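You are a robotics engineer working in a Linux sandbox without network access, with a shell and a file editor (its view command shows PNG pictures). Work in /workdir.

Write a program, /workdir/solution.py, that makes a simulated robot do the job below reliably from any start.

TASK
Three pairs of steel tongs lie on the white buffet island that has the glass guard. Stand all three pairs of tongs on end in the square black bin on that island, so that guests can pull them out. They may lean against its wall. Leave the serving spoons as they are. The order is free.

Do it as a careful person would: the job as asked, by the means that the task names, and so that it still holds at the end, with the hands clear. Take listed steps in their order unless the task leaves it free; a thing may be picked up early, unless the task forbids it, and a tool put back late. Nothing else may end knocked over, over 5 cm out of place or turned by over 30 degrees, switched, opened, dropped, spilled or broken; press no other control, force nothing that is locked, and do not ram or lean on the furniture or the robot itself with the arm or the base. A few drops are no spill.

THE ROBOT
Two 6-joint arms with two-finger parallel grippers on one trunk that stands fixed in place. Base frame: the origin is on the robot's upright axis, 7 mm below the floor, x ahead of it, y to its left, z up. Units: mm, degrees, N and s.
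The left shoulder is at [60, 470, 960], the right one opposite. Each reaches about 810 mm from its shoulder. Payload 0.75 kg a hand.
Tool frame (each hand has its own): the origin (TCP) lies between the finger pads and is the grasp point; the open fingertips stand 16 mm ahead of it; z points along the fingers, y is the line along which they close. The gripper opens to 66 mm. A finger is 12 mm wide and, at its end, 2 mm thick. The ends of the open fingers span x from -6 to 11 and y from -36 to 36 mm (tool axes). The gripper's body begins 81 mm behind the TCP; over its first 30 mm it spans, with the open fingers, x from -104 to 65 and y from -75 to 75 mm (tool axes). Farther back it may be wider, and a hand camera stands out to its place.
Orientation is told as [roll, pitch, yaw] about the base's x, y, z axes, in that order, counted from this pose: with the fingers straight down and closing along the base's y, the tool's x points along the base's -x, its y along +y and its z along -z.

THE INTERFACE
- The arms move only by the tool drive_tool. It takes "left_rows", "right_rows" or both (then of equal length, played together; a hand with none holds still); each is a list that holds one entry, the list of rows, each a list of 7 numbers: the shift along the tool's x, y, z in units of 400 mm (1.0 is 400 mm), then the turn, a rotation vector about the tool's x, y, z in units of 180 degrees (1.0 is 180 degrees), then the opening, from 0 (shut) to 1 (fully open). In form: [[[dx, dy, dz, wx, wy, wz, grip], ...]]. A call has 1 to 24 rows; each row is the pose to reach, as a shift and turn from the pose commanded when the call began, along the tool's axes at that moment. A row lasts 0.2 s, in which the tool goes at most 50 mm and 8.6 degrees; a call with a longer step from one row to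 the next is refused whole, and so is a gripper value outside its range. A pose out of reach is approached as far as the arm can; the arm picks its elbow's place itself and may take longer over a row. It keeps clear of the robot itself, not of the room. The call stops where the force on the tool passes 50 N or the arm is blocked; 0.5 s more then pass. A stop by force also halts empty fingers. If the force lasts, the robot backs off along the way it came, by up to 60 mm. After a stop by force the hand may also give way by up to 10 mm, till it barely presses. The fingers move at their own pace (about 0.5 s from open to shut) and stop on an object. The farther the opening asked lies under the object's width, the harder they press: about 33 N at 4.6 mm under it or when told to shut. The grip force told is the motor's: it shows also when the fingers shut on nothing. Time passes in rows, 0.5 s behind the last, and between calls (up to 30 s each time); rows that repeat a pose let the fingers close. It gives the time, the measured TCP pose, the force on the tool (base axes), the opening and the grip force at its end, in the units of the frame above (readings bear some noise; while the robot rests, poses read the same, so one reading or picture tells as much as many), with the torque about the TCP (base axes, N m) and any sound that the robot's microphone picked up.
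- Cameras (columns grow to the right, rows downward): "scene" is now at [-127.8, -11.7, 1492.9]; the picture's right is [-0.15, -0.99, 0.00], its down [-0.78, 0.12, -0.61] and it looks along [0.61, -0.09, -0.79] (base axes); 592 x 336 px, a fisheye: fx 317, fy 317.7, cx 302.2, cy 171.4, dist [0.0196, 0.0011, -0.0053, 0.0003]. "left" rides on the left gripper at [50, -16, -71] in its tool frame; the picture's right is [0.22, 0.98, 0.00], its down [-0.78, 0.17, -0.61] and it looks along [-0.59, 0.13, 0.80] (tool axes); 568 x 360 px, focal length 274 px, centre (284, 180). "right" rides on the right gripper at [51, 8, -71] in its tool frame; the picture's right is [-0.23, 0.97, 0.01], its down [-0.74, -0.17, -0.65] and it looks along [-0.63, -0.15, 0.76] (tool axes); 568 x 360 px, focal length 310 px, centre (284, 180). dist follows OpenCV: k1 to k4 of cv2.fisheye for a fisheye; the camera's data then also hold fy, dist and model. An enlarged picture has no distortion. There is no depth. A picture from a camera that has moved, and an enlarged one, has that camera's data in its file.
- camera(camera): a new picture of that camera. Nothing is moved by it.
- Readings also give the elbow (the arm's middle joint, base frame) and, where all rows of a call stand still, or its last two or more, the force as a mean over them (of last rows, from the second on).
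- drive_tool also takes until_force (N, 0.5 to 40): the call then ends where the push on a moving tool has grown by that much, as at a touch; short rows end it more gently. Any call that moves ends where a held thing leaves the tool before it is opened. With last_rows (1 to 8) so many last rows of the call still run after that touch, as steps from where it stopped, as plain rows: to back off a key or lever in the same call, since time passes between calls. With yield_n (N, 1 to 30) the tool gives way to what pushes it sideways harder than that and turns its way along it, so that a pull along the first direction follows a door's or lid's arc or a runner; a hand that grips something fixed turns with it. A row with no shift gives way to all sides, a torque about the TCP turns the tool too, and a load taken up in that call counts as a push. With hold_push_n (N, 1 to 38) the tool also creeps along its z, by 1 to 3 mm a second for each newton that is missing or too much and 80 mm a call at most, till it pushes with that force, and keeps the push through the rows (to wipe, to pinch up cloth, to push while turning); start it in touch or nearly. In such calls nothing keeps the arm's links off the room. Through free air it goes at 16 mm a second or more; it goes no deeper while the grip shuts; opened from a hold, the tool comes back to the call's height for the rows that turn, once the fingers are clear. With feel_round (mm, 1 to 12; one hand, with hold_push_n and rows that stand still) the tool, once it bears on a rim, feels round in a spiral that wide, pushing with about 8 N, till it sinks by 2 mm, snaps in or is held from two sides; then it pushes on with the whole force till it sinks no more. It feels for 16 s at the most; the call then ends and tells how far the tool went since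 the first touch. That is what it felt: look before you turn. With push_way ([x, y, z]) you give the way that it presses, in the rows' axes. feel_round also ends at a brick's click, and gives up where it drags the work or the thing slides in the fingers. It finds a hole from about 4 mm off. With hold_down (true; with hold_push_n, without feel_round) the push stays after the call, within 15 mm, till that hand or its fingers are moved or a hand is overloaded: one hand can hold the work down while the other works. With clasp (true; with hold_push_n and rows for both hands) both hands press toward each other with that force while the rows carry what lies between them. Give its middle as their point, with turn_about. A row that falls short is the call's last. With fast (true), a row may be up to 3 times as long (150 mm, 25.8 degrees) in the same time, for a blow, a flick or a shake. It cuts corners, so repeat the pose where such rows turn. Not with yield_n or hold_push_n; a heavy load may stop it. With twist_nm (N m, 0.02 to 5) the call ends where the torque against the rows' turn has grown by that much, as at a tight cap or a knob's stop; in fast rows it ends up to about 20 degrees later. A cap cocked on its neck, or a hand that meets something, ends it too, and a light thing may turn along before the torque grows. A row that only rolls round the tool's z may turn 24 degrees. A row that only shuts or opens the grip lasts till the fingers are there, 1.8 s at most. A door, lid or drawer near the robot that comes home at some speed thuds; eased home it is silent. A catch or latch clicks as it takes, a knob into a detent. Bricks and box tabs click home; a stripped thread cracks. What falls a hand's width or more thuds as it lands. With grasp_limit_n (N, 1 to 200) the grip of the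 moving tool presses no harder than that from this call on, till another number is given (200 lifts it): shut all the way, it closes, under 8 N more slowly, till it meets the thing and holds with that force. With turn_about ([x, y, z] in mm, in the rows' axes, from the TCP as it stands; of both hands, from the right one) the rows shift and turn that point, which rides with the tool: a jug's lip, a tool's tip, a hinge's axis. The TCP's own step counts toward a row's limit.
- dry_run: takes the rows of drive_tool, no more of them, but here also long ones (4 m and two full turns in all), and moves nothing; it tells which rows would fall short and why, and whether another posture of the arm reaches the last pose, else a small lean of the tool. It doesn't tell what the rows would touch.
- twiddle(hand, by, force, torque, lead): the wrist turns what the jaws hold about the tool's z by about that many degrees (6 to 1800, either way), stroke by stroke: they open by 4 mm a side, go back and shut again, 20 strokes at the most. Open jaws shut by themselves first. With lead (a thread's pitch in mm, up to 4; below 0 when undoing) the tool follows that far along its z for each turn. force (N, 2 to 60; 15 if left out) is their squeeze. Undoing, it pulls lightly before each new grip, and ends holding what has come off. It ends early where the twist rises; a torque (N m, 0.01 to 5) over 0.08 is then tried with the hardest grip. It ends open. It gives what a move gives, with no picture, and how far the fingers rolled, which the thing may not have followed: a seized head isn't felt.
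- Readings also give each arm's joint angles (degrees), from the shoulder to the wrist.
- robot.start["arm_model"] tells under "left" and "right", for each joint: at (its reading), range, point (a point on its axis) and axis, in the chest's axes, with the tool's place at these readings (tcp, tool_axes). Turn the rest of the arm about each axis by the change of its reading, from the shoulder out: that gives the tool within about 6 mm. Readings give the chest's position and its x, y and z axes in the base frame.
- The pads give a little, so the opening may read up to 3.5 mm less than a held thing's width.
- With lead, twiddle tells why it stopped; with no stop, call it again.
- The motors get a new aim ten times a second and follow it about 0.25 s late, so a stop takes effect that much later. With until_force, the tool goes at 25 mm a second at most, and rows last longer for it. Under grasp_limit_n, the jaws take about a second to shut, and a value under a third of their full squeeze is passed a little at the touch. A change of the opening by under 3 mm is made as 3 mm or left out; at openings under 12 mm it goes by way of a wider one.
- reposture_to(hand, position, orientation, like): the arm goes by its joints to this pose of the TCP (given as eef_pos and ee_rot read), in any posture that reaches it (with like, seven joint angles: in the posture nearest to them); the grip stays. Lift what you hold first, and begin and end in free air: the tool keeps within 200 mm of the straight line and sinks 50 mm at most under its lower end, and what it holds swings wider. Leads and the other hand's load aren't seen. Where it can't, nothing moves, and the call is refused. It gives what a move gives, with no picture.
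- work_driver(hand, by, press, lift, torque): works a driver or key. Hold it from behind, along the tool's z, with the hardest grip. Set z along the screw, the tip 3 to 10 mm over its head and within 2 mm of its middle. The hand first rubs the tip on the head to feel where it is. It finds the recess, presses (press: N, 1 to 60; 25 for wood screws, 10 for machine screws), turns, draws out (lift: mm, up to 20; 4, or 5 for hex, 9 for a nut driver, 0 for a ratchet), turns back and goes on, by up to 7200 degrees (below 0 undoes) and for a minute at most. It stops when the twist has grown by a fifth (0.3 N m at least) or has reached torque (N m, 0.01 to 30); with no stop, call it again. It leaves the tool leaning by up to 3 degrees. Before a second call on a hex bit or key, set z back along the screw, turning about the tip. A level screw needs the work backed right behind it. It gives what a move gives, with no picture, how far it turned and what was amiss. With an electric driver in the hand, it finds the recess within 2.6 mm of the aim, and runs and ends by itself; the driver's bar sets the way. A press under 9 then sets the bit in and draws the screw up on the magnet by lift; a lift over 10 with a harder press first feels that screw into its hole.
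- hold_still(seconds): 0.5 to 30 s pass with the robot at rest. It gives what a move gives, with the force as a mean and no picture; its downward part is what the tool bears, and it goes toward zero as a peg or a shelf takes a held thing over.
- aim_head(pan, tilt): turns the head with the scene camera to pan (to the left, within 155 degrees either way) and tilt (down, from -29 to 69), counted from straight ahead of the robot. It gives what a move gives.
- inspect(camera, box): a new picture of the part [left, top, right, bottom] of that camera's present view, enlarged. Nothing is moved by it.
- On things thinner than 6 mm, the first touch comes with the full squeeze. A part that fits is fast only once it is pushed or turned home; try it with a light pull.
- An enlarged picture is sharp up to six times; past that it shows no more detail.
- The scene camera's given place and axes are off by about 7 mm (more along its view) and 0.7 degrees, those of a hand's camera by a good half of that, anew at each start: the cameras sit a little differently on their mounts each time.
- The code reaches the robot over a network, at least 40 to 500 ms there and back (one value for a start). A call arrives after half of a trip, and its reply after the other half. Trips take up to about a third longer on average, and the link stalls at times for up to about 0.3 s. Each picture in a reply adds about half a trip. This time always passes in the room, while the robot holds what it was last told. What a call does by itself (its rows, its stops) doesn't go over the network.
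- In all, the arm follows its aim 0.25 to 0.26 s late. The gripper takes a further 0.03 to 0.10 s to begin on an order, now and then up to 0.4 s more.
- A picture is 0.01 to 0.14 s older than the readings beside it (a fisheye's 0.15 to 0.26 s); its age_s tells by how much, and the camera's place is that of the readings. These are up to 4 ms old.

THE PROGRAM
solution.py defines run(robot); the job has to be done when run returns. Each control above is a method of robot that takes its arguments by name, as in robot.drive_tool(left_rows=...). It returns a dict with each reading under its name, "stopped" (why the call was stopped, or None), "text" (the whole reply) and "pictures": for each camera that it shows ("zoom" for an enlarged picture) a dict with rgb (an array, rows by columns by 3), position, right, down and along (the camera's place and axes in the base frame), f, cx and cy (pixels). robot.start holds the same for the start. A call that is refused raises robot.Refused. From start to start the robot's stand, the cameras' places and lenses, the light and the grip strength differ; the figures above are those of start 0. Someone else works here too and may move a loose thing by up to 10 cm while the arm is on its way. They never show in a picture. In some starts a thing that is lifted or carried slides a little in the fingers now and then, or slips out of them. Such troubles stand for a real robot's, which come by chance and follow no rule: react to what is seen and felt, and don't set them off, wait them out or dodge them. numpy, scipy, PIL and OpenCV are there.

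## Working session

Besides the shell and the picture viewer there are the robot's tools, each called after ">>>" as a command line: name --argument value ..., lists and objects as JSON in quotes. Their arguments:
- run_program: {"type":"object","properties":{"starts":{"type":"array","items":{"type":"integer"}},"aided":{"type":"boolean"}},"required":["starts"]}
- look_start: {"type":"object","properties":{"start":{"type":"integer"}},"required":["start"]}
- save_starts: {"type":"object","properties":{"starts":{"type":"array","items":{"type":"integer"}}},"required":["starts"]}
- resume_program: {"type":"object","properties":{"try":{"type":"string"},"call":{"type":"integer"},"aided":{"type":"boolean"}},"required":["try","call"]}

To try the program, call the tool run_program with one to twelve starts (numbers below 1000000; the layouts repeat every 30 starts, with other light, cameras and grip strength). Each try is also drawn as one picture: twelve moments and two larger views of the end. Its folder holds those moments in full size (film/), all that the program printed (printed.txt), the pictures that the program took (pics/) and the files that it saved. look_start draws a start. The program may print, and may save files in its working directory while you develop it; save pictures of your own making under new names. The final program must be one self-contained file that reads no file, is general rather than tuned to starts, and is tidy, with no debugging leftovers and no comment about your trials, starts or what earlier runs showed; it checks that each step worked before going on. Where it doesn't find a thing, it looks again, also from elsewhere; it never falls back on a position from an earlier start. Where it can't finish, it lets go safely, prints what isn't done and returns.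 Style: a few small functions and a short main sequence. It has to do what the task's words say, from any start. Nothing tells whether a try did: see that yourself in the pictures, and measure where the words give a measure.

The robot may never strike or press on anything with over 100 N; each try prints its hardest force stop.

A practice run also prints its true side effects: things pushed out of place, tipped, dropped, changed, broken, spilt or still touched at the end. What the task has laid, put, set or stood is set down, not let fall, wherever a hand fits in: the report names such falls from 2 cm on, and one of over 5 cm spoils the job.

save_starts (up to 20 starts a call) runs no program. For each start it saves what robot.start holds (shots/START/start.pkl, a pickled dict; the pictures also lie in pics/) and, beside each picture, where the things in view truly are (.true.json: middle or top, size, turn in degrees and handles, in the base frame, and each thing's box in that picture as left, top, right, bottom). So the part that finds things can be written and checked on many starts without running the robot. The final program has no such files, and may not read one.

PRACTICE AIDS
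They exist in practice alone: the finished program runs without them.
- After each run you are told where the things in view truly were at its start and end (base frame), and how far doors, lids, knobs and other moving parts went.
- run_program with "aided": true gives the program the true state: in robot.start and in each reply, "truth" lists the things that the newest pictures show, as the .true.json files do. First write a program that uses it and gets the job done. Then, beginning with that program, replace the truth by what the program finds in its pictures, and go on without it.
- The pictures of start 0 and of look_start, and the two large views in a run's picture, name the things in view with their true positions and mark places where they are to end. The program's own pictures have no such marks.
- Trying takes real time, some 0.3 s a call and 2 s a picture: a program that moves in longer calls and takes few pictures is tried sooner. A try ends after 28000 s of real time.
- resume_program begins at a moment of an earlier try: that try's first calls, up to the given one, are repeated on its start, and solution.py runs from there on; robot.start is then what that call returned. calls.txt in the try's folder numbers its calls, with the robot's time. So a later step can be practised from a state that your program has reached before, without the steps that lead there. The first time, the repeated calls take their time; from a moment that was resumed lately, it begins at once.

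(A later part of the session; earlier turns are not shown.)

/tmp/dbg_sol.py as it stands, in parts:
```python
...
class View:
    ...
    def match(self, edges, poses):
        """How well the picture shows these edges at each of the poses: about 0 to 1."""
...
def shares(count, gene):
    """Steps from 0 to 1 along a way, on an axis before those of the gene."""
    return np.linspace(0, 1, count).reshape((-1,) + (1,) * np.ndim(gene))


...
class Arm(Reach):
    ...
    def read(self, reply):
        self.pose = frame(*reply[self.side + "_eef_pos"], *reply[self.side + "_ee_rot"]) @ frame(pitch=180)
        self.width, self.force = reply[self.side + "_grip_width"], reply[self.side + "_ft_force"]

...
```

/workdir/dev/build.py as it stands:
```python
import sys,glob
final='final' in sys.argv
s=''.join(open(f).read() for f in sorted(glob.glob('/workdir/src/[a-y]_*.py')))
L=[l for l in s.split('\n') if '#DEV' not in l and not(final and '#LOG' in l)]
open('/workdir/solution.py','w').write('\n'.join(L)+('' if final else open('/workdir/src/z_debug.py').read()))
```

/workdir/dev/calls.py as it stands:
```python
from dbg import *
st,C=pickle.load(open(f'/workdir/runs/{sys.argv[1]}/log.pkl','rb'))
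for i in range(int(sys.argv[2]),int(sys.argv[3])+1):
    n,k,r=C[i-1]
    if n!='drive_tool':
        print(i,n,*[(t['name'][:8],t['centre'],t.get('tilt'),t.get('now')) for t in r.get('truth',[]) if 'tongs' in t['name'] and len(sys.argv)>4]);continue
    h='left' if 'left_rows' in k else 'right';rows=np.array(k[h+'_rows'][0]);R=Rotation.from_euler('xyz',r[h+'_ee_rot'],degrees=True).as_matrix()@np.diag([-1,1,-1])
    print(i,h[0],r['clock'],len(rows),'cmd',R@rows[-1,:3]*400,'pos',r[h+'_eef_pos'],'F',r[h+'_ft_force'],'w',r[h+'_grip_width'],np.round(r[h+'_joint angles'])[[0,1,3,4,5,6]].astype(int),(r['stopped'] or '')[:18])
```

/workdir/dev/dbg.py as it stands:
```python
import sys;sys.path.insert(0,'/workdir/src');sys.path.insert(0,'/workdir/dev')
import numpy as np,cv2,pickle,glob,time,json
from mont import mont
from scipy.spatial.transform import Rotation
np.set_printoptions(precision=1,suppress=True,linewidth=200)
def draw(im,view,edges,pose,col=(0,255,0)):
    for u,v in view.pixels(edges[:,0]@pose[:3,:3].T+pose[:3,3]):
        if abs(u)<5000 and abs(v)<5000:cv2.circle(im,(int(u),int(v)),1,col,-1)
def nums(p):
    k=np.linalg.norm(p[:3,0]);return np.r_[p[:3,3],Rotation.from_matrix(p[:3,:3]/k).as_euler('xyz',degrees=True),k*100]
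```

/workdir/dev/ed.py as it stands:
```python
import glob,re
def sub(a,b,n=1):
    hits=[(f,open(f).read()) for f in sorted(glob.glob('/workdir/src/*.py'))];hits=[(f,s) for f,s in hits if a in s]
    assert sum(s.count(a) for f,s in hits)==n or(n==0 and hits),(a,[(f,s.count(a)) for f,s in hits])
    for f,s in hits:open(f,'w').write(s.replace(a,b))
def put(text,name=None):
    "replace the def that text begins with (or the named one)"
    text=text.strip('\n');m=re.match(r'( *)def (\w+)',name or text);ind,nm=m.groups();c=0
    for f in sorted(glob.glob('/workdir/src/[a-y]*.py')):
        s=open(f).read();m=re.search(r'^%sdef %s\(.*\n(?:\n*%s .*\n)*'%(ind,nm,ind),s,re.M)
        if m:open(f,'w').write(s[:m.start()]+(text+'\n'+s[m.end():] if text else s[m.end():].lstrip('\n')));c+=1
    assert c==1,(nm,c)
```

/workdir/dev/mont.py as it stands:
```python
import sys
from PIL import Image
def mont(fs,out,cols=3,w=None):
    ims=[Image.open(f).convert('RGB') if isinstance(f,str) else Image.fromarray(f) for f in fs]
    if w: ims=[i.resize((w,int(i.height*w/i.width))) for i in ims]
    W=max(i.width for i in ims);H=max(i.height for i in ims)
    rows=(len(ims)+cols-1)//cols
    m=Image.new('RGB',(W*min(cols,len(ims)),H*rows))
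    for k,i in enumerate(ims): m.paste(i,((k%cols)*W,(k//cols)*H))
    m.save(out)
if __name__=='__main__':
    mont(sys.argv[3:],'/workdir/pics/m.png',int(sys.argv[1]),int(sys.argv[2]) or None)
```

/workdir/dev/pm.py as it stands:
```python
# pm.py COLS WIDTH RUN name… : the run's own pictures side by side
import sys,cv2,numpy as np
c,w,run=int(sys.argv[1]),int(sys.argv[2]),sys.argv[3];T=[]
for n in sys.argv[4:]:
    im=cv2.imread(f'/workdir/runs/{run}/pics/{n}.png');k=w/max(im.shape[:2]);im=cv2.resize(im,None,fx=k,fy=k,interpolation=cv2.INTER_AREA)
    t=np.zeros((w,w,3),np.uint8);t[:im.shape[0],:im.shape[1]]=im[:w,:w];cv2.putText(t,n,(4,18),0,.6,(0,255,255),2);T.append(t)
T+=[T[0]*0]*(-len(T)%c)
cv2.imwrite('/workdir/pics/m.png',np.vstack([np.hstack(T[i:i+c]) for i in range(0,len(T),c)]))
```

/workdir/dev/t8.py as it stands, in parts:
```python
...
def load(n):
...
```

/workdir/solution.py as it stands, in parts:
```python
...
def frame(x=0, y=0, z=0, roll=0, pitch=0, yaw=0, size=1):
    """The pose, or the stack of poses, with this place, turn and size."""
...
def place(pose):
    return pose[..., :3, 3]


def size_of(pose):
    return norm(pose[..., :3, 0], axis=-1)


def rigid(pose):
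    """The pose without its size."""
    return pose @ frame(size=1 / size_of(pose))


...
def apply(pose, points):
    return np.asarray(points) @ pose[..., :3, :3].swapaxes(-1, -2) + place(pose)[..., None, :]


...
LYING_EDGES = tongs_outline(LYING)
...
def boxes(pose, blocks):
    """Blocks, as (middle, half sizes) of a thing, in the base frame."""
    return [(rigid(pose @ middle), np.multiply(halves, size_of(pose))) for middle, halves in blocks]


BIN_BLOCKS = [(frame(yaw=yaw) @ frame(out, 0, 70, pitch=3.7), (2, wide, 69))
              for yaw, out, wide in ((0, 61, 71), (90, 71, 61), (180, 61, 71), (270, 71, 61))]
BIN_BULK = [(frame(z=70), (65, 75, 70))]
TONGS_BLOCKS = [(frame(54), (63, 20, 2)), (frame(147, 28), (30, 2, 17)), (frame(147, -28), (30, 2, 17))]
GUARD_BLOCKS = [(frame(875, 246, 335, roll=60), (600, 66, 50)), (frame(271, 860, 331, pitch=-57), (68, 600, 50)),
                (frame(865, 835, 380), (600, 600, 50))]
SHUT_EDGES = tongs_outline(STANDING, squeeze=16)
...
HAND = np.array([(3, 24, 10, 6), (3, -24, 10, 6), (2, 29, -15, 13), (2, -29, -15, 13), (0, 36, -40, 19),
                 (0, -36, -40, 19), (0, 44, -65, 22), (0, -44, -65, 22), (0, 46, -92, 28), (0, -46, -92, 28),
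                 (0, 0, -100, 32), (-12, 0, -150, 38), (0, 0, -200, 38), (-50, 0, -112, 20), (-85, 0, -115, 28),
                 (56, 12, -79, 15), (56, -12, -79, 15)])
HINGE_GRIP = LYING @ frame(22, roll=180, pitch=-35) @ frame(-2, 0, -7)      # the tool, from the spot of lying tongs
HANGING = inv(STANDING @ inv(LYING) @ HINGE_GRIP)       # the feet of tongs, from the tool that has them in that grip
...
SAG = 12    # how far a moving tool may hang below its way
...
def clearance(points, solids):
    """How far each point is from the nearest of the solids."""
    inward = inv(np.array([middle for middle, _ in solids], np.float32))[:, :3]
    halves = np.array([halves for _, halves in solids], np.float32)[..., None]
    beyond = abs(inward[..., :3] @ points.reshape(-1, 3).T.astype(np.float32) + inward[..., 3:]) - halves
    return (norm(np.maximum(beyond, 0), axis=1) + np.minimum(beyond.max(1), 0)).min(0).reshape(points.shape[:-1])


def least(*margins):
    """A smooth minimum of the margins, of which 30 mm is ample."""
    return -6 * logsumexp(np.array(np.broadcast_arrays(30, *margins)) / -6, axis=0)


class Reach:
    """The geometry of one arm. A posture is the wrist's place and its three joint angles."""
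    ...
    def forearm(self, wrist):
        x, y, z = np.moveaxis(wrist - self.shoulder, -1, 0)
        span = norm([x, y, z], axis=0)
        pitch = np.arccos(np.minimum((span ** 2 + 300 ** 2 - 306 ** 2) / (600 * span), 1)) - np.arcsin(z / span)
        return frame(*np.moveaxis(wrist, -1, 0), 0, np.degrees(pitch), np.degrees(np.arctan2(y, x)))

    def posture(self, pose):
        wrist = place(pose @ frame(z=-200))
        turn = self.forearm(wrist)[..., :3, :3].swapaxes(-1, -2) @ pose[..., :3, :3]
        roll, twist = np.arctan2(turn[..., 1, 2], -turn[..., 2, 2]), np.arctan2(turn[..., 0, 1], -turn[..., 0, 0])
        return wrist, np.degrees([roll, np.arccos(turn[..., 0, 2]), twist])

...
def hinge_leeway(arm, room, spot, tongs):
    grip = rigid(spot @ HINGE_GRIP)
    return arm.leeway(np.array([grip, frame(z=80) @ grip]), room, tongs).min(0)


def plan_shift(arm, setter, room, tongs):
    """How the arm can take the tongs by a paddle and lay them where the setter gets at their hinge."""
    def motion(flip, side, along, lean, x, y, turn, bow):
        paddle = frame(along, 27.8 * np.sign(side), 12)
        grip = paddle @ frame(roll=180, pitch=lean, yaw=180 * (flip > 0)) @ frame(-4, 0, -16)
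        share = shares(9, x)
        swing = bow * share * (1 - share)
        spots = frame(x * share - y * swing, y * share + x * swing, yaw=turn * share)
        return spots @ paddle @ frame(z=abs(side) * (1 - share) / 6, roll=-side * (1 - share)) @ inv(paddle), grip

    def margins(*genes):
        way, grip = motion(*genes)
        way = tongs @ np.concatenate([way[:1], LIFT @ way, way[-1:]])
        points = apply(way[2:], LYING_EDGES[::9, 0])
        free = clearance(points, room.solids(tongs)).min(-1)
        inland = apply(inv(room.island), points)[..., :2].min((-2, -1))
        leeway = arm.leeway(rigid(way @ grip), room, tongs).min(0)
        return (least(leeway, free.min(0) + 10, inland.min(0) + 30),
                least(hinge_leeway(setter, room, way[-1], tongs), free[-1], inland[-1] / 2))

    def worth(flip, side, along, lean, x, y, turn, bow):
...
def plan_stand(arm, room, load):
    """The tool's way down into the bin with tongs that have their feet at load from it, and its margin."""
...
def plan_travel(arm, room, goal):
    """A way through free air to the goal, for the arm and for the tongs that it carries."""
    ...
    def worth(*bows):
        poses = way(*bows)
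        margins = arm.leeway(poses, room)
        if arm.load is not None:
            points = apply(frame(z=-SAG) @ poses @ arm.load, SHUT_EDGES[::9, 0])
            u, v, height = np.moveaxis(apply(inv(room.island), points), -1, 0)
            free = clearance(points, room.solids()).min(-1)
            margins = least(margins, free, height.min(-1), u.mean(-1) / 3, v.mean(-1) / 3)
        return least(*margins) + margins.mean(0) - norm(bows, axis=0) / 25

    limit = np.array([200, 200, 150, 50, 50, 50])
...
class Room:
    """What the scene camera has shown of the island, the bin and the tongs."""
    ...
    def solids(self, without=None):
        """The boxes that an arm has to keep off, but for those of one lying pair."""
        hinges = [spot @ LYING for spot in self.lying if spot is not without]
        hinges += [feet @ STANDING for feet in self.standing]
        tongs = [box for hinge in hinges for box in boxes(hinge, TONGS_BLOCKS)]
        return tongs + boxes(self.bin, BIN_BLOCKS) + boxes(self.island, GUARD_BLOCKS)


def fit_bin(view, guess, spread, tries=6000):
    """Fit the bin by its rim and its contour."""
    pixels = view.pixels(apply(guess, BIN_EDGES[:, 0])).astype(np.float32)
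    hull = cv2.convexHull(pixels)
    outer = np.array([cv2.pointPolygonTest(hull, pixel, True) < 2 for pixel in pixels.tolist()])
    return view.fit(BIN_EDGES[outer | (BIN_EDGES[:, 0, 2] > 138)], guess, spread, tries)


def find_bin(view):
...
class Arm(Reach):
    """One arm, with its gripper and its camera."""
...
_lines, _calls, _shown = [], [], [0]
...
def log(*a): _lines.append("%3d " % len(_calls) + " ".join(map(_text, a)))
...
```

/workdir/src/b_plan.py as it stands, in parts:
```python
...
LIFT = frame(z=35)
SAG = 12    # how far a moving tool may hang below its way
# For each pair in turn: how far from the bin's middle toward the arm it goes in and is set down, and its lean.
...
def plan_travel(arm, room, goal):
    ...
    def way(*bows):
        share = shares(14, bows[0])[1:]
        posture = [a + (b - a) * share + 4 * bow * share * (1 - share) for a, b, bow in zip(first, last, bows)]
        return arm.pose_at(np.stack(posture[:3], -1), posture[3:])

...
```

View /workdir/pics/m.png

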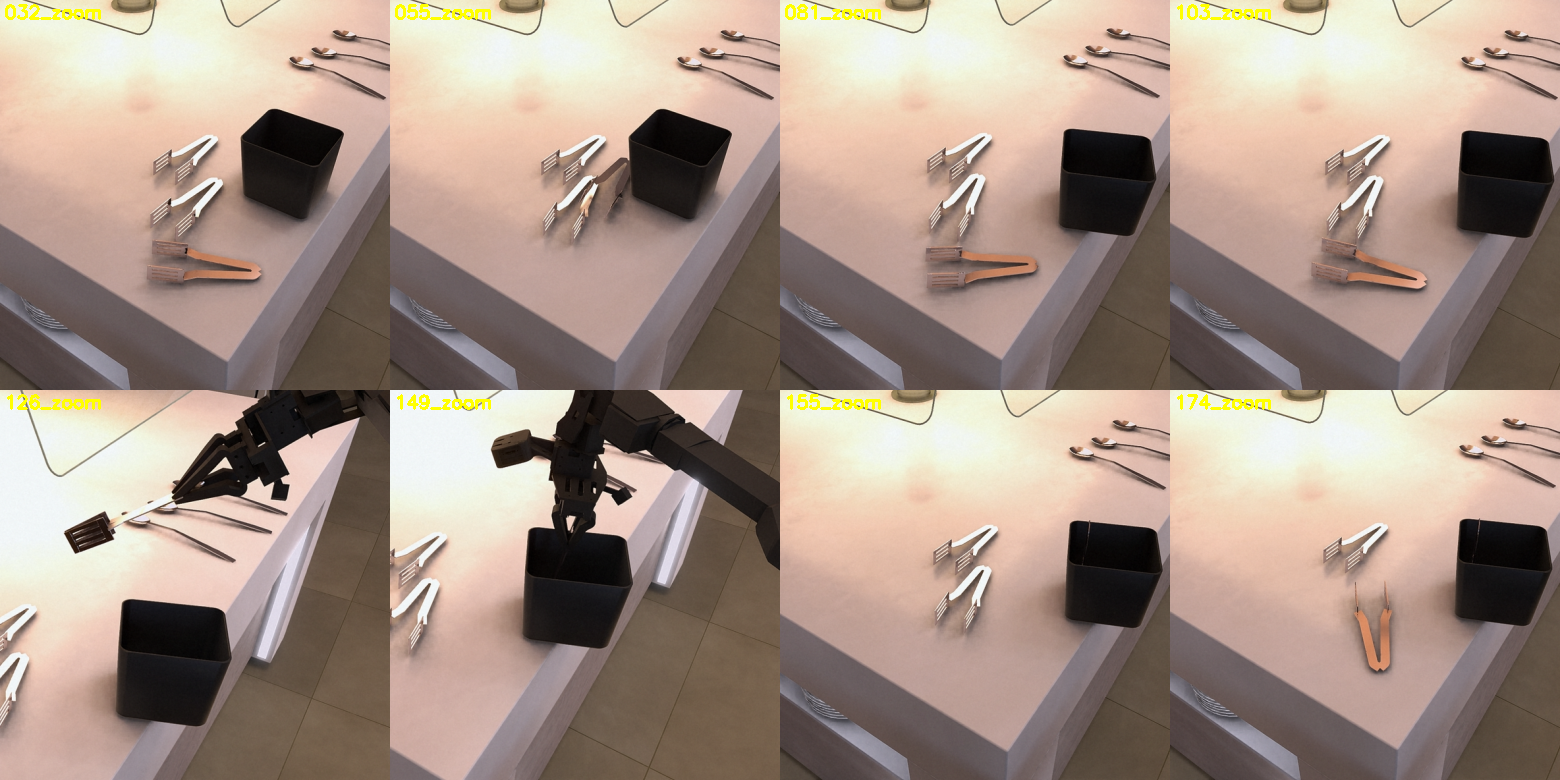

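```bash
cd /workdir/dev; python3 calls.py 020_start120 54 59; cat > clr.py <<'EOF'
# clr.py RUN call… : the model's clearance to the true bin along the rows of these calls
from dbg import *
from solution import *
st,C=pickle.load(open(f'/workdir/runs/{sys.argv[1]}/log.pkl','rb'))
def binat(i):
    for n,k,r in C[i::-1]:
        for b in r.get('truth',[]):
            if b['name']=='left peel bin':s=b['size'][2]/142;return frame(*b['centre'][:2],b['foot_top_z'][0]+1,yaw=b['yaw'],size=s)
for i in map(int,sys.argv[2:]):
    n,k,r=C[i-1];h='left' if 'left_rows' in k else 'right';rows=np.array(k[h+'_rows'][0]);p=[c[2] for c in C[:i-1] if h+'_eef_pos' in c[2]][-1]
    arm=Reach(np.add(st["chest position"], st["arm_model"][h]["point"][1]));P=lambda r:frame(*r[h+'_eef_pos'],*r[h+'_ee_rot'])@frame(pitch=180)
    poses=np.concatenate([[P(p)],P(p)@frame(*(rows[:,:3]*400).T,*Rotation.from_rotvec(rows[:,3:6]*180,degrees=True).as_euler('xyz',degrees=True).T),[P(r)]])
    wrist,_=arm.posture(poses);balls=np.concatenate([apply(poses,HAND[:,:3]),apply(arm.forearm(wrist),[(-70,0,0),(-160,0,0)])],-2);rad=np.append(HAND[:,3],(35,35))
    for B in (binat(i-2),binat(i-1)):
        c=clearance(balls,boxes(B,BIN_BLOCKS))-rad
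        print(i,place(B),' '.join('%d(#%d,z%+d)'%(a.min(),a.argmin(),b[a.argmin(),2]-B[2,3]-139*size_of(B)) for a,b in zip(c,balls)))
EOF
python3 clr.py 020_start120 58 76; python3 clr.py 018_start43 175;  python3 clr.py 018_start73 168; python3 clr.py 018_start103 196
```

```text
54 r 104.9 1 cmd [-0.5  2.5  5.4] pos [603.7, -113.0, 935.4] F [12.4, 8.1, -3.1] w 39.8 [35 51 36 -5 69 82] 
55 r 106.2 2 cmd [0. 0. 0.] pos [603.6, -112.3, 937.1] F [7.8, 5.9, 0.6] w 1.8 [35 51 36 -5 69 82] 
56 r 107.5 2 cmd [-1.3  0.3 36.3] pos [603.9, -112.6, 994.8] F [-19.6, -15.1, -6.5] w 1.8 [35 52 23 -5 79 82] 
57 r 108.6 2 cmd [ -1.    0.9 -21.4] pos [603.5, -111.4, 978.6] F [-5.7, -4.0, 0.8] w 1.8 [35 54 22 -5 80 81] 
58 r 112.6 16 cmd [-151.5  215.1   48.5] pos [342.0, -66.4, 954.8] F [-1.6, -3.6, -6.8] w 1.8 [ 57  35  58  -6  95 144] 
59 r 114.8 7 cmd [-1.6  2.8  0.1] pos [340.2, -63.2, 945.4] F [12.3, 17.5, 6.6] w 1.8 [ 58  35  61  -5  92 146] 
58 [ 543. -286.  908.] 18(#9,z+14) 27(#9,z+14) 38(#14,z+62) 36(#14,z+63) 37(#14,z+64) 42(#14,z+65) 49(#14,z+66) 58(#14,z+66) 68(#14,z+67) 79(#14,z+67) 91(#14,z+68) 104(#14,z+68) 118(#14,z+68) 132(#14,z+68) 146(#14,z+68) 161(#14,z+68) 176(#14,z+68) 170(#14,z+53)
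58 [ 509. -313.  908.] 59(#9,z+14) 54(#9,z+14) 52(#9,z+13) 55(#9,z+15) 58(#14,z+64) 55(#14,z+65) 52(#14,z+66) 53(#14,z+66) 58(#14,z+67) 65(#14,z+67) 74(#14,z+68) 86(#14,z+68) 98(#14,z+68) 112(#14,z+68) 126(#14,z+68) 142(#14,z+68) 157(#14,z+68) 150(#14,z+53)
76 [ 509. -313.  908.] 210(#14,z+61) 188(#14,z+64) 168(#14,z+68) 153(#14,z+68) 140(#14,z+68) 135(#14,z+68) 132(#14,z+68) 136(#14,z+69) 143(#14,z+69) 156(#14,z+69) 170(#14,z+69) 190(#14,z+69) 210(#14,z+69) 234(#14,z+69) 258(#14,z+69) 285(#14,z+69) 313(#14,z+69) 313(#14,z+63)
76 [ 515. -312.  908.] 219(#14,z+61) 197(#14,z+64) 175(#0,z-78) 160(#0,z-78) 146(#14,z+68) 139(#14,z+68) 134(#14,z+68) 138(#14,z+69) 143(#14,z+69) 155(#14,z+69) 168(#14,z+69) 187(#14,z+69) 206(#14,z+69) 230(#14,z+69) 253(#14,z+69) 281(#14,z+69) 309(#14,z+69) 309(#14,z+63)
175 [ 506. -200.  893.] 24(#9,z-11) 12(#9,z-18) 1(#9,z-25) 0(#9,z-33) 0(#9,z-40) 0(#9,z-48) -1(#9,z-45)
175 [ 493. -185.  893.] 45(#7,z-23) 33(#9,z-18) 20(#9,z-25) 9(#9,z-33) 4(#9,z-40) 6(#9,z-48) 5(#9,z-45)
168 [ 506. -200.  893.] 15(#9,z+0) 5(#9,z-10) -1(#9,z-19) -2(#9,z-28) -2(#9,z-38) -1(#9,z-47) -1(#9,z-44)
168 [ 493. -185.  893.] 37(#9,z+0) 25(#9,z-10) 15(#9,z-19) 6(#9,z-28) 2(#9,z-38) 4(#9,z-47) 4(#9,z-44)
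196 [ 506. -200.  893.] 17(#9,z-14) 5(#9,z-21) 0(#9,z-28) 0(#9,z-35) 2(#9,z-42) 2(#9,z-42)
196 [ 496. -189.  893.] 33(#7,z-28) 20(#9,z-21) 10(#9,z-28) 5(#9,z-35) 7(#9,z-42) 8(#9,z-42)
```

```bash
cd /workdir/dev; L=$(ls ../runs/019_start120/pics/0[56]*.png | xargs -n1 basename | sed 's/.png//'); echo $L; python3 pm.py 4 390 019_start120 $L; sed -n '46,70p' ../runs/019_start120/calls.txt | awk '{printf "%s:%s%s ",$1,$2,($4=="drive_tool"?"":$4)}'
```

```text
055_zoom 059_zoom 060_right 065_right
46:92.9 47:93.3inspect 48:93.9camera 49:95.5 50:96.5 51:97.5 52:97.7camera 53:99.1 54:100.1 55:101.0 56:102.4 57:103.5 58:105.8 59:108.1 60:110.3 61:112.4 62:114.2 63:115.5 64:120.4 65:120.6inspect 66:130.7 67:131.0inspect 68:131.6camera 69:133.0 70:133.2camera 
```

View /workdir/pics/m.png

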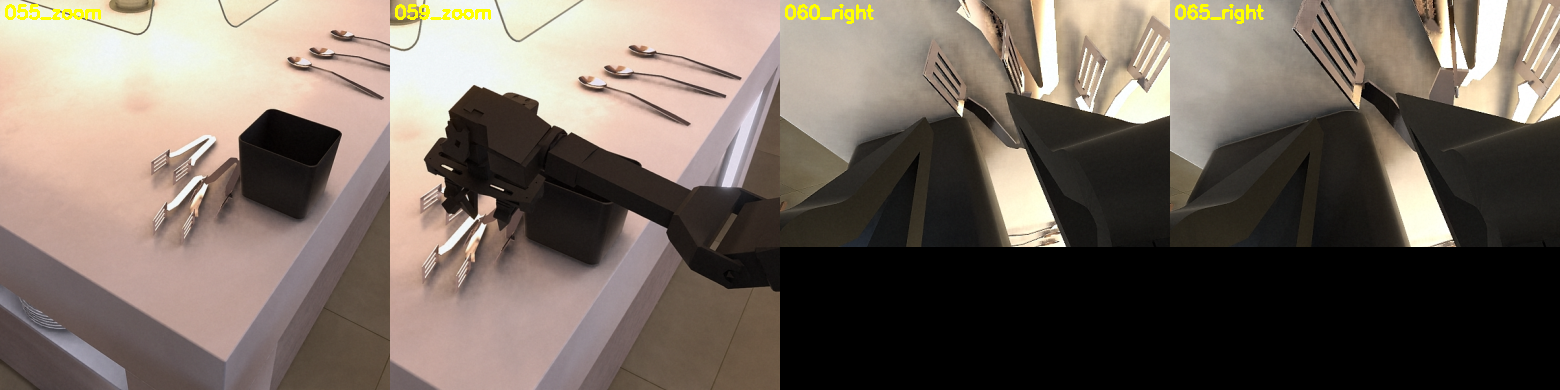

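```bash
cd /workdir/dev; cat > /tmp/e5.py <<'EOF'
from ed import *
sub('''GUARD_BLOCKS = [''','''TONGS_COLUMNS = [(frame(-36), (63, 22, 500)), (frame(57), (31, 32, 500))]       # the air over lying tongs
GUARD_BLOCKS = [''')
sub('''        return tongs + boxes(self.bin, BIN_BLOCKS) + boxes(self.island, GUARD_BLOCKS)
''','''        return tongs + boxes(self.bin, BIN_BLOCKS) + boxes(self.island, GUARD_BLOCKS)

    def taken(self, without=None):
        """The boxes that carried tongs keep out of, so that they wouldn't fall on other tongs."""
        columns = [box for spot in self.lying if spot is not without for box in boxes(spot, TONGS_COLUMNS)]
        return columns + boxes(self.bin, BIN_BULK)

    def inland(self, points):
        """How far the points are inside the island's edges."""
        return apply(inv(self.island), points)[..., :2].min(-1)
''')
sub('''        free = clearance(points, room.solids(tongs)).min(-1)
        inland = apply(inv(room.island), points)[..., :2].min((-2, -1))
        leeway = arm.leeway(rigid(way @ grip), room, tongs).min(0)
        return (least(leeway, free.min(0) + 10, inland.min(0) + 30),
                least(hinge_leeway(setter, room, way[-1], tongs), free[-1], inland[-1] / 2))
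''','''        free, inland = clearance(points, room.taken(tongs)).min(-1), room.inland(points).min(-1)
        leeway = arm.leeway(rigid(way @ grip), room, tongs).min(0)
        return (least(leeway, free.min(0) + 10, inland.min(0) - brink),
                least(hinge_leeway(setter, room, way[-1], tongs), free[-1], inland[-1] / 2))
''')
sub('''    def motion(flip, side,''','''    brink = min(room.inland(apply(tongs, LYING_EDGES[::9, 0])).min(), 30) - 15

    def motion(flip, side,''')
sub('''        margins = arm.leeway(poses, room)
        if arm.load is not None:
            points = apply(frame(z=-SAG) @ poses @ arm.load, SHUT_EDGES[::9, 0])
            u, v, height = np.moveaxis(apply(inv(room.island), points), -1, 0)
            free = clearance(points, room.solids()).min(-1)
            margins = least(margins, free, height.min(-1), u.mean(-1) / 3, v.mean(-1) / 3)
        return least(*margins) + margins.mean(0) - norm(bows, axis=0) / 25
''','''        margins, risk = arm.leeway(poses, room), 0
        if arm.load is not None:
            points = apply(frame(z=-SAG) @ poses @ arm.load, SHUT_EDGES[::9, 0])
            height = points[..., 2].min(-1) - room.island[2, 3]
            margins = least(margins, clearance(points, room.solids()).min(-1), height, room.inland(points).mean(-1) / 3)
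            risk = height / 8 - clearance(points, room.taken()).min(-1).clip(max=40) / 3
        return least(*margins) + (margins - risk).mean(0) - norm(bows, axis=0) / 25
''')
EOF
cat > /tmp/tp.py <<'EOF'
from dbg import *
import solution as S
from solution import *
for run in ('020_start120','020_start123'):
    st,C=pickle.load(open(f'/workdir/runs/{run}/log.pkl','rb'))
    class R:start=st
    arms=[Arm(R,s) for s in('right','left')];room=Room(None);sv=[(i,s[2]) for i,c in enumerate(C) for s in c[2].get('shown',[]) if 'survey' in s[0]]
    room.island=C[6][2]['shown'][0][2][1];room.bin,*room.lying=sv[0][1]
    t=min(room.lying,key=lambda t:t[0,3])
    for a in arms:
        w,way,grip=plan_shift(a,arms[0],room,t);P=apply(t@way,LYING_EDGES[::9,0]);print(S._lines[-1],'inland',apply(inv(room.island),P)[...,:2].min((1,2)).astype(int))
    d=sv[1][1][0]-room.bin;room.island=frame(*d[:3,3])@room.island;room.bin,*room.lying=sv[1][1];t=min(room.lying,key=lambda t:t[0,3]);room.lying=[x for x in room.lying if x is not t]
    a=arms[0];a.pose=frame(z=45)@rigid(t@HINGE_GRIP);a.load=frame(size=size_of(t))@HANGING
    way=plan_travel(a,room,plan_stand(a,room,a.load)[0][0]);P=apply(way@a.load,SHUT_EDGES[::9,0]);Q=apply(inv(room.island),P)
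    cols=[b for s in room.lying for b in boxes(s,[(frame(-36), (63, 22, 500)), (frame(57), (31, 32, 500))])]
    print(S._lines[-1],'\n h',Q[...,2].min(1).astype(int),'\n u',Q[...,0].mean(1).astype(int),'\n v',Q[...,1].mean(1).astype(int),'\n off',clearance(P,cols).min(1).astype(int),'\n bin',clearance(P,boxes(room.bin,BIN_BULK)).min(1).astype(int))
EOF
python3 - < /tmp/tp.py; python3 - < /tmp/e5.py && python3 build.py && echo NEW && python3 - < /tmp/tp.py
```

```text
  0 shift plan right [-1 0 62 3 94 -25 -55 2] [23 17] inland [67 51 36 26 18 15 18 27 42]
  0 shift plan left [-1 0 62 43 94 -27 -56 2] [24 17] inland [67 53 40 31 23 20 22 30 43]
  0 travel [-11 -8 13 25 -8 15] 29 
 h [ 85 119 151 182 210 236 255 259 246 220 193 172 164] 
 u [109 119 127 134 140 146 153 163 179 203 237 282 338] 
 v [136 146 152 154 154 153 149 145 140 135 127 118 106] 
 off [28 16  8  4  0 -3 -1  4 10 13 27 46 69] 
 bin [114 103  97 102 112 126 143 159 160 146 107  52  41]
  0 shift plan right [1 40 42 44 67 10 -40 -1] [9 5] inland [44 55 57 47 39 31 25 19 13]
  0 shift plan left [-1 0 60 0 90 -51 -86 1] [25 17] inland [60 59 47 37 31 28 28 33 42]
  0 travel [1 0 6 -10 -17 -4] 19 
 h [ 80 109 137 165 192 209 216 211 202 192 184 181 187] 
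 u [103 136 170 202 234 264 290 312 329 340 345 344 338] 
 v [164 169 171 169 164 157 148 138 127 116 105  96  88] 
 off [ 14 -21 -26 -20 -21 -21  -7  15  33  47  56  62  63] 
 bin [156 125  94  75  68  72  78  76  62  52  44  41  47]
NEW
  0 shift plan right [-1 0 62 2 94 -27 -55 0] [20 17] inland [67 67 62 59 54 49 45 43 43]
  0 shift plan left [0 0 62 43 95 -27 -56 0] [20 17] inland [67 67 63 60 54 49 45 43 43]
  0 travel [-19 33 -52 -1 -2 50] 28 
 h [ 43  46  52  60  71  83  95 106 114 117 121 133 164] 
 u [100 101 103 105 109 115 123 136 155 183 222 274 338] 
 v [121 122 122 121 120 118 114 110 104  99  96  97 106] 
 off [44 43 43 41 40 39 39 41 48 55 63 69 69] 
 bin [123 122 117 110 100  88  74  61  60  70  67  30  41]
  0 shift plan right [0 40 43 42 -8 2 -39 1] [5 -21] inland [44 52 59 57 53 48 40 31 23]
  0 shift plan left [0 0 60 0 88 -53 -86 0] [17 17] inland [60 64 52 44 38 36 36 39 44]
  0 travel [2 17 -22 50 -17 21] 19 
 h [ 53  54  48  47  55  70  89 109 127 141 153 165 187] 
 u [ 68  70  73  74  76  80  89 104 127 158 202 261 338] 
 v [151 145 136 127 118 109 103  98  94  92  91  91  88] 
 off [42 25 18 25 39 52 59 55 49 50 51 60 63] 
 bin [191 172 163 166 170 172 170 161 143 116  79  32  47]
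```

```bash
cd /workdir/dev; python3 - <<'EOF'
from ed import *
sub("SAG = 12 ","SAG = 22 ")
sub("share = shares(14, bows[0])[1:]","share = shares(18, bows[0])[1:]")
EOF
python3 build.py && python3 - < /tmp/tp.py | grep -v shift
```

```text
  0 travel [-7 4 5 3 -2 2] 26 
 h [ 65  82  97 109 120 128 135 139 140 139 139 138 138 141 145 153 164] 
 u [101 103 106 111 116 123 132 143 156 171 189 209 231 255 281 309 338] 
 v [122 122 122 120 119 117 114 112 110 108 106 105 104 104 104 104 106] 
 off [44 43 43 42 40 39 39 39 42 45 48 50 57 61 62 61 69] 
 bin [114 105  96  87  81  76  76  81  90  91  94  87  71  53  29  30  41]
  0 travel [-5 16 2 43 -11 14] 19 
 h [ 56  65  68  68  69  73  80  89 101 112 124 135 145 154 163 173 187] 
 u [ 69  71  73  75  77  80  83  89  97 108 124 144 169 200 238 284 338] 
 v [150 145 139 131 124 116 108 102  96  92  89  87  87  88  89  89  88] 
 off [48 33 22 16 17 26 30 38 46 51 51 53 54 54 62 61 63] 
 bin [192 181 168 160 158 159 159 157 153 146 134 119  99  77  46  33  47]
```

>>> run_program --starts '[120,121,123,131]' --aided true

```text
start 120: the program ran to its end; ended at 391 s after 200 calls; force stops 0; side effects: none; picture: runs/021_start120/film.png
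truly, at the start (base frame, mm): pastry tongs middle [427.0, -192.0, 920.0], turned 45.0 degrees; left peel bin middle [541.0, -285.0, 969.0], turned -44.0 degrees; pastry tongs middle [518.0, -127.0, 920.0], turned 45.0 degrees; pastry tongs middle [653.0, -146.0, 920.0], turned 45.0 degrees; tongs arm middle [441.0, -155.0, 921.0], turned to -0.0 degrees (shut 0.0, open 16.0); tongs arm middle [532.0, -90.0, 921.0], turned to -0.0 degrees (shut 0.0, open 16.0)
truly, at the end (base frame, mm): pastry tongs middle [566.0, -282.0, 991.0], turned 111.0 degrees; left peel bin middle [535.0, -287.0, 969.0], turned -39.0 degrees; pastry tongs middle [541.0, -300.0, 991.0], turned 92.0 degrees; pastry tongs middle [516.0, -302.0, 991.0], turned 86.0 degrees; tongs arm middle [518.0, -274.0, 979.0], turned to 6.4 degrees (shut 0.0, open 16.0); tongs arm middle [540.0, -264.0, 975.0], turned to -0.0 degrees (shut 0.0, open 16.0); tongs arm middle [553.0, -248.0, 975.0], turned to -0.0 degrees (shut 0.0, open 16.0)
truly, parts that move: tongs arm turns from 0 (shut) to 16 (open) degrees: -0 at the start, -0 to -0 on the way, -0 at the end; tongs arm turns from 0 (shut) to 16 (open) degrees: -0 at the start, -0 to -0 on the way, -0 at the end; tongs arm turns from 0 (shut) to 16 (open) degrees: -0 at the start, -0 to -0 on the way, -0 at the end; tongs arm turns from 0 (shut) to 16 (open) degrees: -0 at the start, -0 to -0 on the way, -0 at the end; tongs arm turns from 0 (shut) to 16 (open) degrees: -0 at the start, -0 to -0 on the way, -0 at the end; tongs arm turns from 0 (shut) to 16 (open) degrees: -0 at the start, -0 to -0 on the way, -0 at the end; tongs arm turns from 0 (shut) to 16 (open) degrees: -0 at the start, -0 to -0 on the way, -0 at the end; tongs arm turns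 from 0 (shut) to 16 (open) degrees: -0 at the start, -0 to -0 on the way, -0 at the end
A step has to be done again: the fingers haven't got the tongs.

start 121: the program ran to its end; ended at 345 s after 196 calls; force stops 0; side effects: none; picture: runs/021_start121/film.png
truly, at the start (base frame, mm): pastry tongs middle [399.0, 108.0, 925.0], turned 48.0 degrees; left peel bin middle [533.0, 6.0, 979.0], turned -38.0 degrees; pastry tongs middle [511.0, 158.0, 925.0], turned 48.0 degrees; pastry tongs middle [647.0, 146.0, 925.0], turned 48.0 degrees; tongs arm middle [413.0, 150.0, 926.0], turned to -0.0 degrees (shut 0.0, open 16.0); tongs arm middle [525.0, 200.0, 926.0], turned to -0.0 degrees (shut 0.0, open 16.0)
truly, at the end (base frame, mm): pastry tongs middle [560.0, 37.0, 1004.0], turned 141.0 degrees; left peel bin middle [533.0, 5.0, 979.0], turned -38.0 degrees; pastry tongs middle [541.0, -6.0, 1004.0], turned 124.0 degrees; pastry tongs middle [517.0, -19.0, 1005.0], turned 124.0 degrees
truly, parts that move: tongs arm turns from 0 (shut) to 16 (open) degrees: -0 at the start, -0 to -0 on the way, -0 at the end; tongs arm turns from 0 (shut) to 16 (open) degrees: -0 at the start, -0 to -0 on the way, -0 at the end; tongs arm turns from 0 (shut) to 16 (open) degrees: -0 at the start, -0 to -0 on the way, -0 at the end; tongs arm turns from 0 (shut) to 16 (open) degrees: -0 at the start, -0 to -0 on the way, -0 at the end; tongs arm turns from 0 (shut) to 16 (open) degrees: -0 at the start, -0 to -0 on the way, -0 at the end; tongs arm turns from 0 (shut) to 16 (open) degrees: -0 at the start, -0 to -0 on the way, -0 at the end; tongs arm turns from 0 (shut) to 16 (open) degrees: -0 at the start, -0 to -0 on the way, -0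 at the end; tongs arm turns from 0 (shut) to 16 (open) degrees: -0 at the start, -0 to -0 on the way, -0 at the end

start 123: the program ran to its end; ended at 379 s after 211 calls; force stops 0; side effects: none; picture: runs/021_start123/film.png
truly, at the start (base frame, mm): pastry tongs middle [423.0, 82.0, 914.0], turned 42.0 degrees; left peel bin middle [544.0, -32.0, 969.0], turned -49.0 degrees; pastry tongs middle [538.0, 118.0, 914.0], turned 42.0 degrees; pastry tongs middle [671.0, 90.0, 914.0], turned 42.0 degrees; tongs arm middle [441.0, 122.0, 915.0], turned to -0.0 degrees (shut 0.0, open 16.0)
truly, at the end (base frame, mm): pastry tongs middle [584.0, -22.0, 994.0], turned 129.0 degrees; left peel bin middle [544.0, -32.0, 969.0], turned -49.0 degrees; pastry tongs middle [564.0, -48.0, 994.0], turned 130.0 degrees; pastry tongs middle [539.0, -66.0, 994.0], turned 129.0 degrees
truly, parts that move: tongs arm turns from 0 (shut) to 16 (open) degrees: -0 at the start, -0 to -0 on the way, -0 at the end; tongs arm turns from 0 (shut) to 16 (open) degrees: -0 at the start, -0 to -0 on the way, -0 at the end; tongs arm turns from 0 (shut) to 16 (open) degrees: -0 at the start, -0 to -0 on the way, -0 at the end; tongs arm turns from 0 (shut) to 16 (open) degrees: -0 at the start, -0 to -0 on the way, -0 at the end; tongs arm turns from 0 (shut) to 16 (open) degrees: -0 at the start, -0 to -0 on the way, -0 at the end; tongs arm turns from 0 (shut) to 16 (open) degrees: -0 at the start, -0 to -0 on the way, -0 at the end; tongs arm turns from 0 (shut) to 16 (open) degrees: -0 at the start, -0 to -0 on the way, -0 at the end; tongs arm turns from 0 (shut) to 16 (open) degrees: -0 at the start, -0 to -0 on the way, -0 at the end
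A step has to be done again: the paddle has slipped out.

start 131: the program ran to its end; ended at 436 s after 246 calls; force stops 0; side effects: none; picture: runs/021_start131/film.png
truly, at the start (base frame, mm): pastry tongs middle [432.0, 151.0, 913.0], turned 42.0 degrees; left peel bin middle [532.0, 36.0, 964.0], turned -35.0 degrees; pastry tongs middle [521.0, 191.0, 913.0], turned 42.0 degrees; pastry tongs middle [654.0, 164.0, 913.0], turned 42.0 degrees; tongs arm middle [449.0, 189.0, 914.0], turned to -0.0 degrees (shut 0.0, open 16.0); tongs arm middle [538.0, 229.0, 914.0], turned to -0.0 degrees (shut 0.0, open 16.0)
truly, at the end (base frame, mm): pastry tongs middle [557.0, 59.0, 986.0], turned 147.0 degrees; left peel bin middle [532.0, 36.0, 964.0], turned -35.0 degrees; pastry tongs middle [513.0, 46.0, 986.0], turned -34.0 degrees; pastry tongs middle [529.0, 12.0, 987.0], turned 146.0 degrees
truly, parts that move: tongs arm turns from 0 (shut) to 16 (open) degrees: -0 at the start, -0 to -0 on the way, -0 at the end; tongs arm turns from 0 (shut) to 16 (open) degrees: -0 at the start, -0 to -0 on the way, -0 at the end; tongs arm turns from 0 (shut) to 16 (open) degrees: -0 at the start, -0 to -0 on the way, -0 at the end; tongs arm turns from 0 (shut) to 16 (open) degrees: -0 at the start, -0 to -0 on the way, -0 at the end; tongs arm turns from 0 (shut) to 16 (open) degrees: -0 at the start, -0 to -0 on the way, -0 at the end; tongs arm turns from 0 (shut) to 16 (open) degrees: -0 at the start, -0 to -0 on the way, -0 at the end; tongs arm turns from 0 (shut) to 16 (open) degrees: -0 at the start, -0 to -0 on the way, -0 at the end; tongs arm turns from 0 (shut) to 16 (open) degrees: -0 at the start, -0 to -0 on the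 way, -0 at the end
A step has to be done again: the tongs don't go into the bin as they are held.
```

```bash
cd /workdir/dev; python3 rep.py '021_*'; cat > pg.py <<'EOF'
# pg.py GLOB : height of the TCP over the table at each paddle grip and through the shift
from dbg import *
import re
for d in sorted(glob.glob(f'/workdir/runs/{sys.argv[1]}')):
    st,C=pickle.load(open(d+'/log.pkl','rb'));L=open(d+'/out.txt').read().split('\n');o=[]
    z0=[t for t in C[6][2]['truth'] if t['name']=='left peel bin'][0]['foot_top_z'][0]
    for j,l in enumerate(L):
        m=re.match(r' *(\d+) width (\d+\.\d)$',l)
        if m:
            i=int(m.group(1));n,k,r=C[i-1];h='left' if 'left_rows' in k else 'right'
            o.append('%s%d(%s)'%(h[0],r[h+'_eef_pos'][2]-z0,m.group(2)))
    print(d[-8:],*o,end=' | ')
EOF
python3 pg.py '0[12][17]_*'
```

```text
021_start120 200 tilts [0, 0, 10] bin moves [(155, 6)] min: bin 0.25 sight 0.61 hand 1.17 looks 4 lowers 10
      46 in hand [8 7 -1 -1 -52 3 90] 1.63 16
      49 in hand [10 2 5 0 -48 3 90] 1.37 16
     105    ! S stopped in row 2 (right hand): the held thing left the tool; the commanded pose is now the measured one
     105 SETBACK the fingers haven't got the tongs
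021_start121 196 tilts [0, 0, 1] bin moves [] min: bin 0.21 sight 0.69 hand 1.09 looks 4 lowers 9
      41    ! S heard: thud|stopped in row 4 (right hand): the held thing left the tool; the commanded pose is now the measured one
     110 in hand [2 -2 -1 3 -13 -3 100] 1.13 18
021_start123 211 tilts [0, 0, 2] bin moves [] min: bin 0.44 sight 0.68 hand 1.18 looks 3 lowers 9
      78    ! S stopped in row 1 (left hand): the held thing left the tool; the commanded pose is now the measured one
      78 SETBACK the paddle has slipped out
021_start131 246 tilts [0, 0, 3] bin moves [] min: bin 0.44 sight 0.73 hand 1.17 looks 5 lowers 12
     101 in hand [20 -4 8 -4 -63 10 93] 1.22 16
     101 lay back [-7 -2 156 178 -8 7 93] [26 22 18 13 9 4 5 11 14 16 18 19]
     115 SETBACK the tongs don't go into the bin as they are held
     159 in hand [0 5 -1 0 -15 2 94] 1.23 16
1_start1 | _start23 l23(2.0) l21(2.0) l16(2.0) | _start24 l24(1.5) l18(1.5) l18(1.5) | _start25 l26(1.6) l24(2.0) l21(1.6) | _start26 l25(2.1) l22(1.8) l18(1.8) | _start27 l27(1.8) l21(1.8) l19(1.8) | _start28 l25(1.9) l27(1.9) l27(1.7) | _start29 l22(2.0) l25(2.0) l16(2.0) | _start30 r23(1.8) l11(1.8) r32(1.8) | _start37 r24(2.0) r26(2.0) r32(5.5) | _start43 l15(1.9) r20(3.4) l15(1.9) r19(4.6) r25(1.9) | _start44 r20(1.9) r23(1.9) r19(4.5) | _start50 l20(1.9) l23(1.9) l25(1.9) | start120 r22(2.0) l6(1.8) r25(1.8) | start121 l30(2.0) l25(2.0) l26(2.0) | start123 l24(2.8) l21(2.5) l21(2.2) l15(2.5) | start131 l26(1.8) l20(1.8) l26(1.8) l23(1.8) | 
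```

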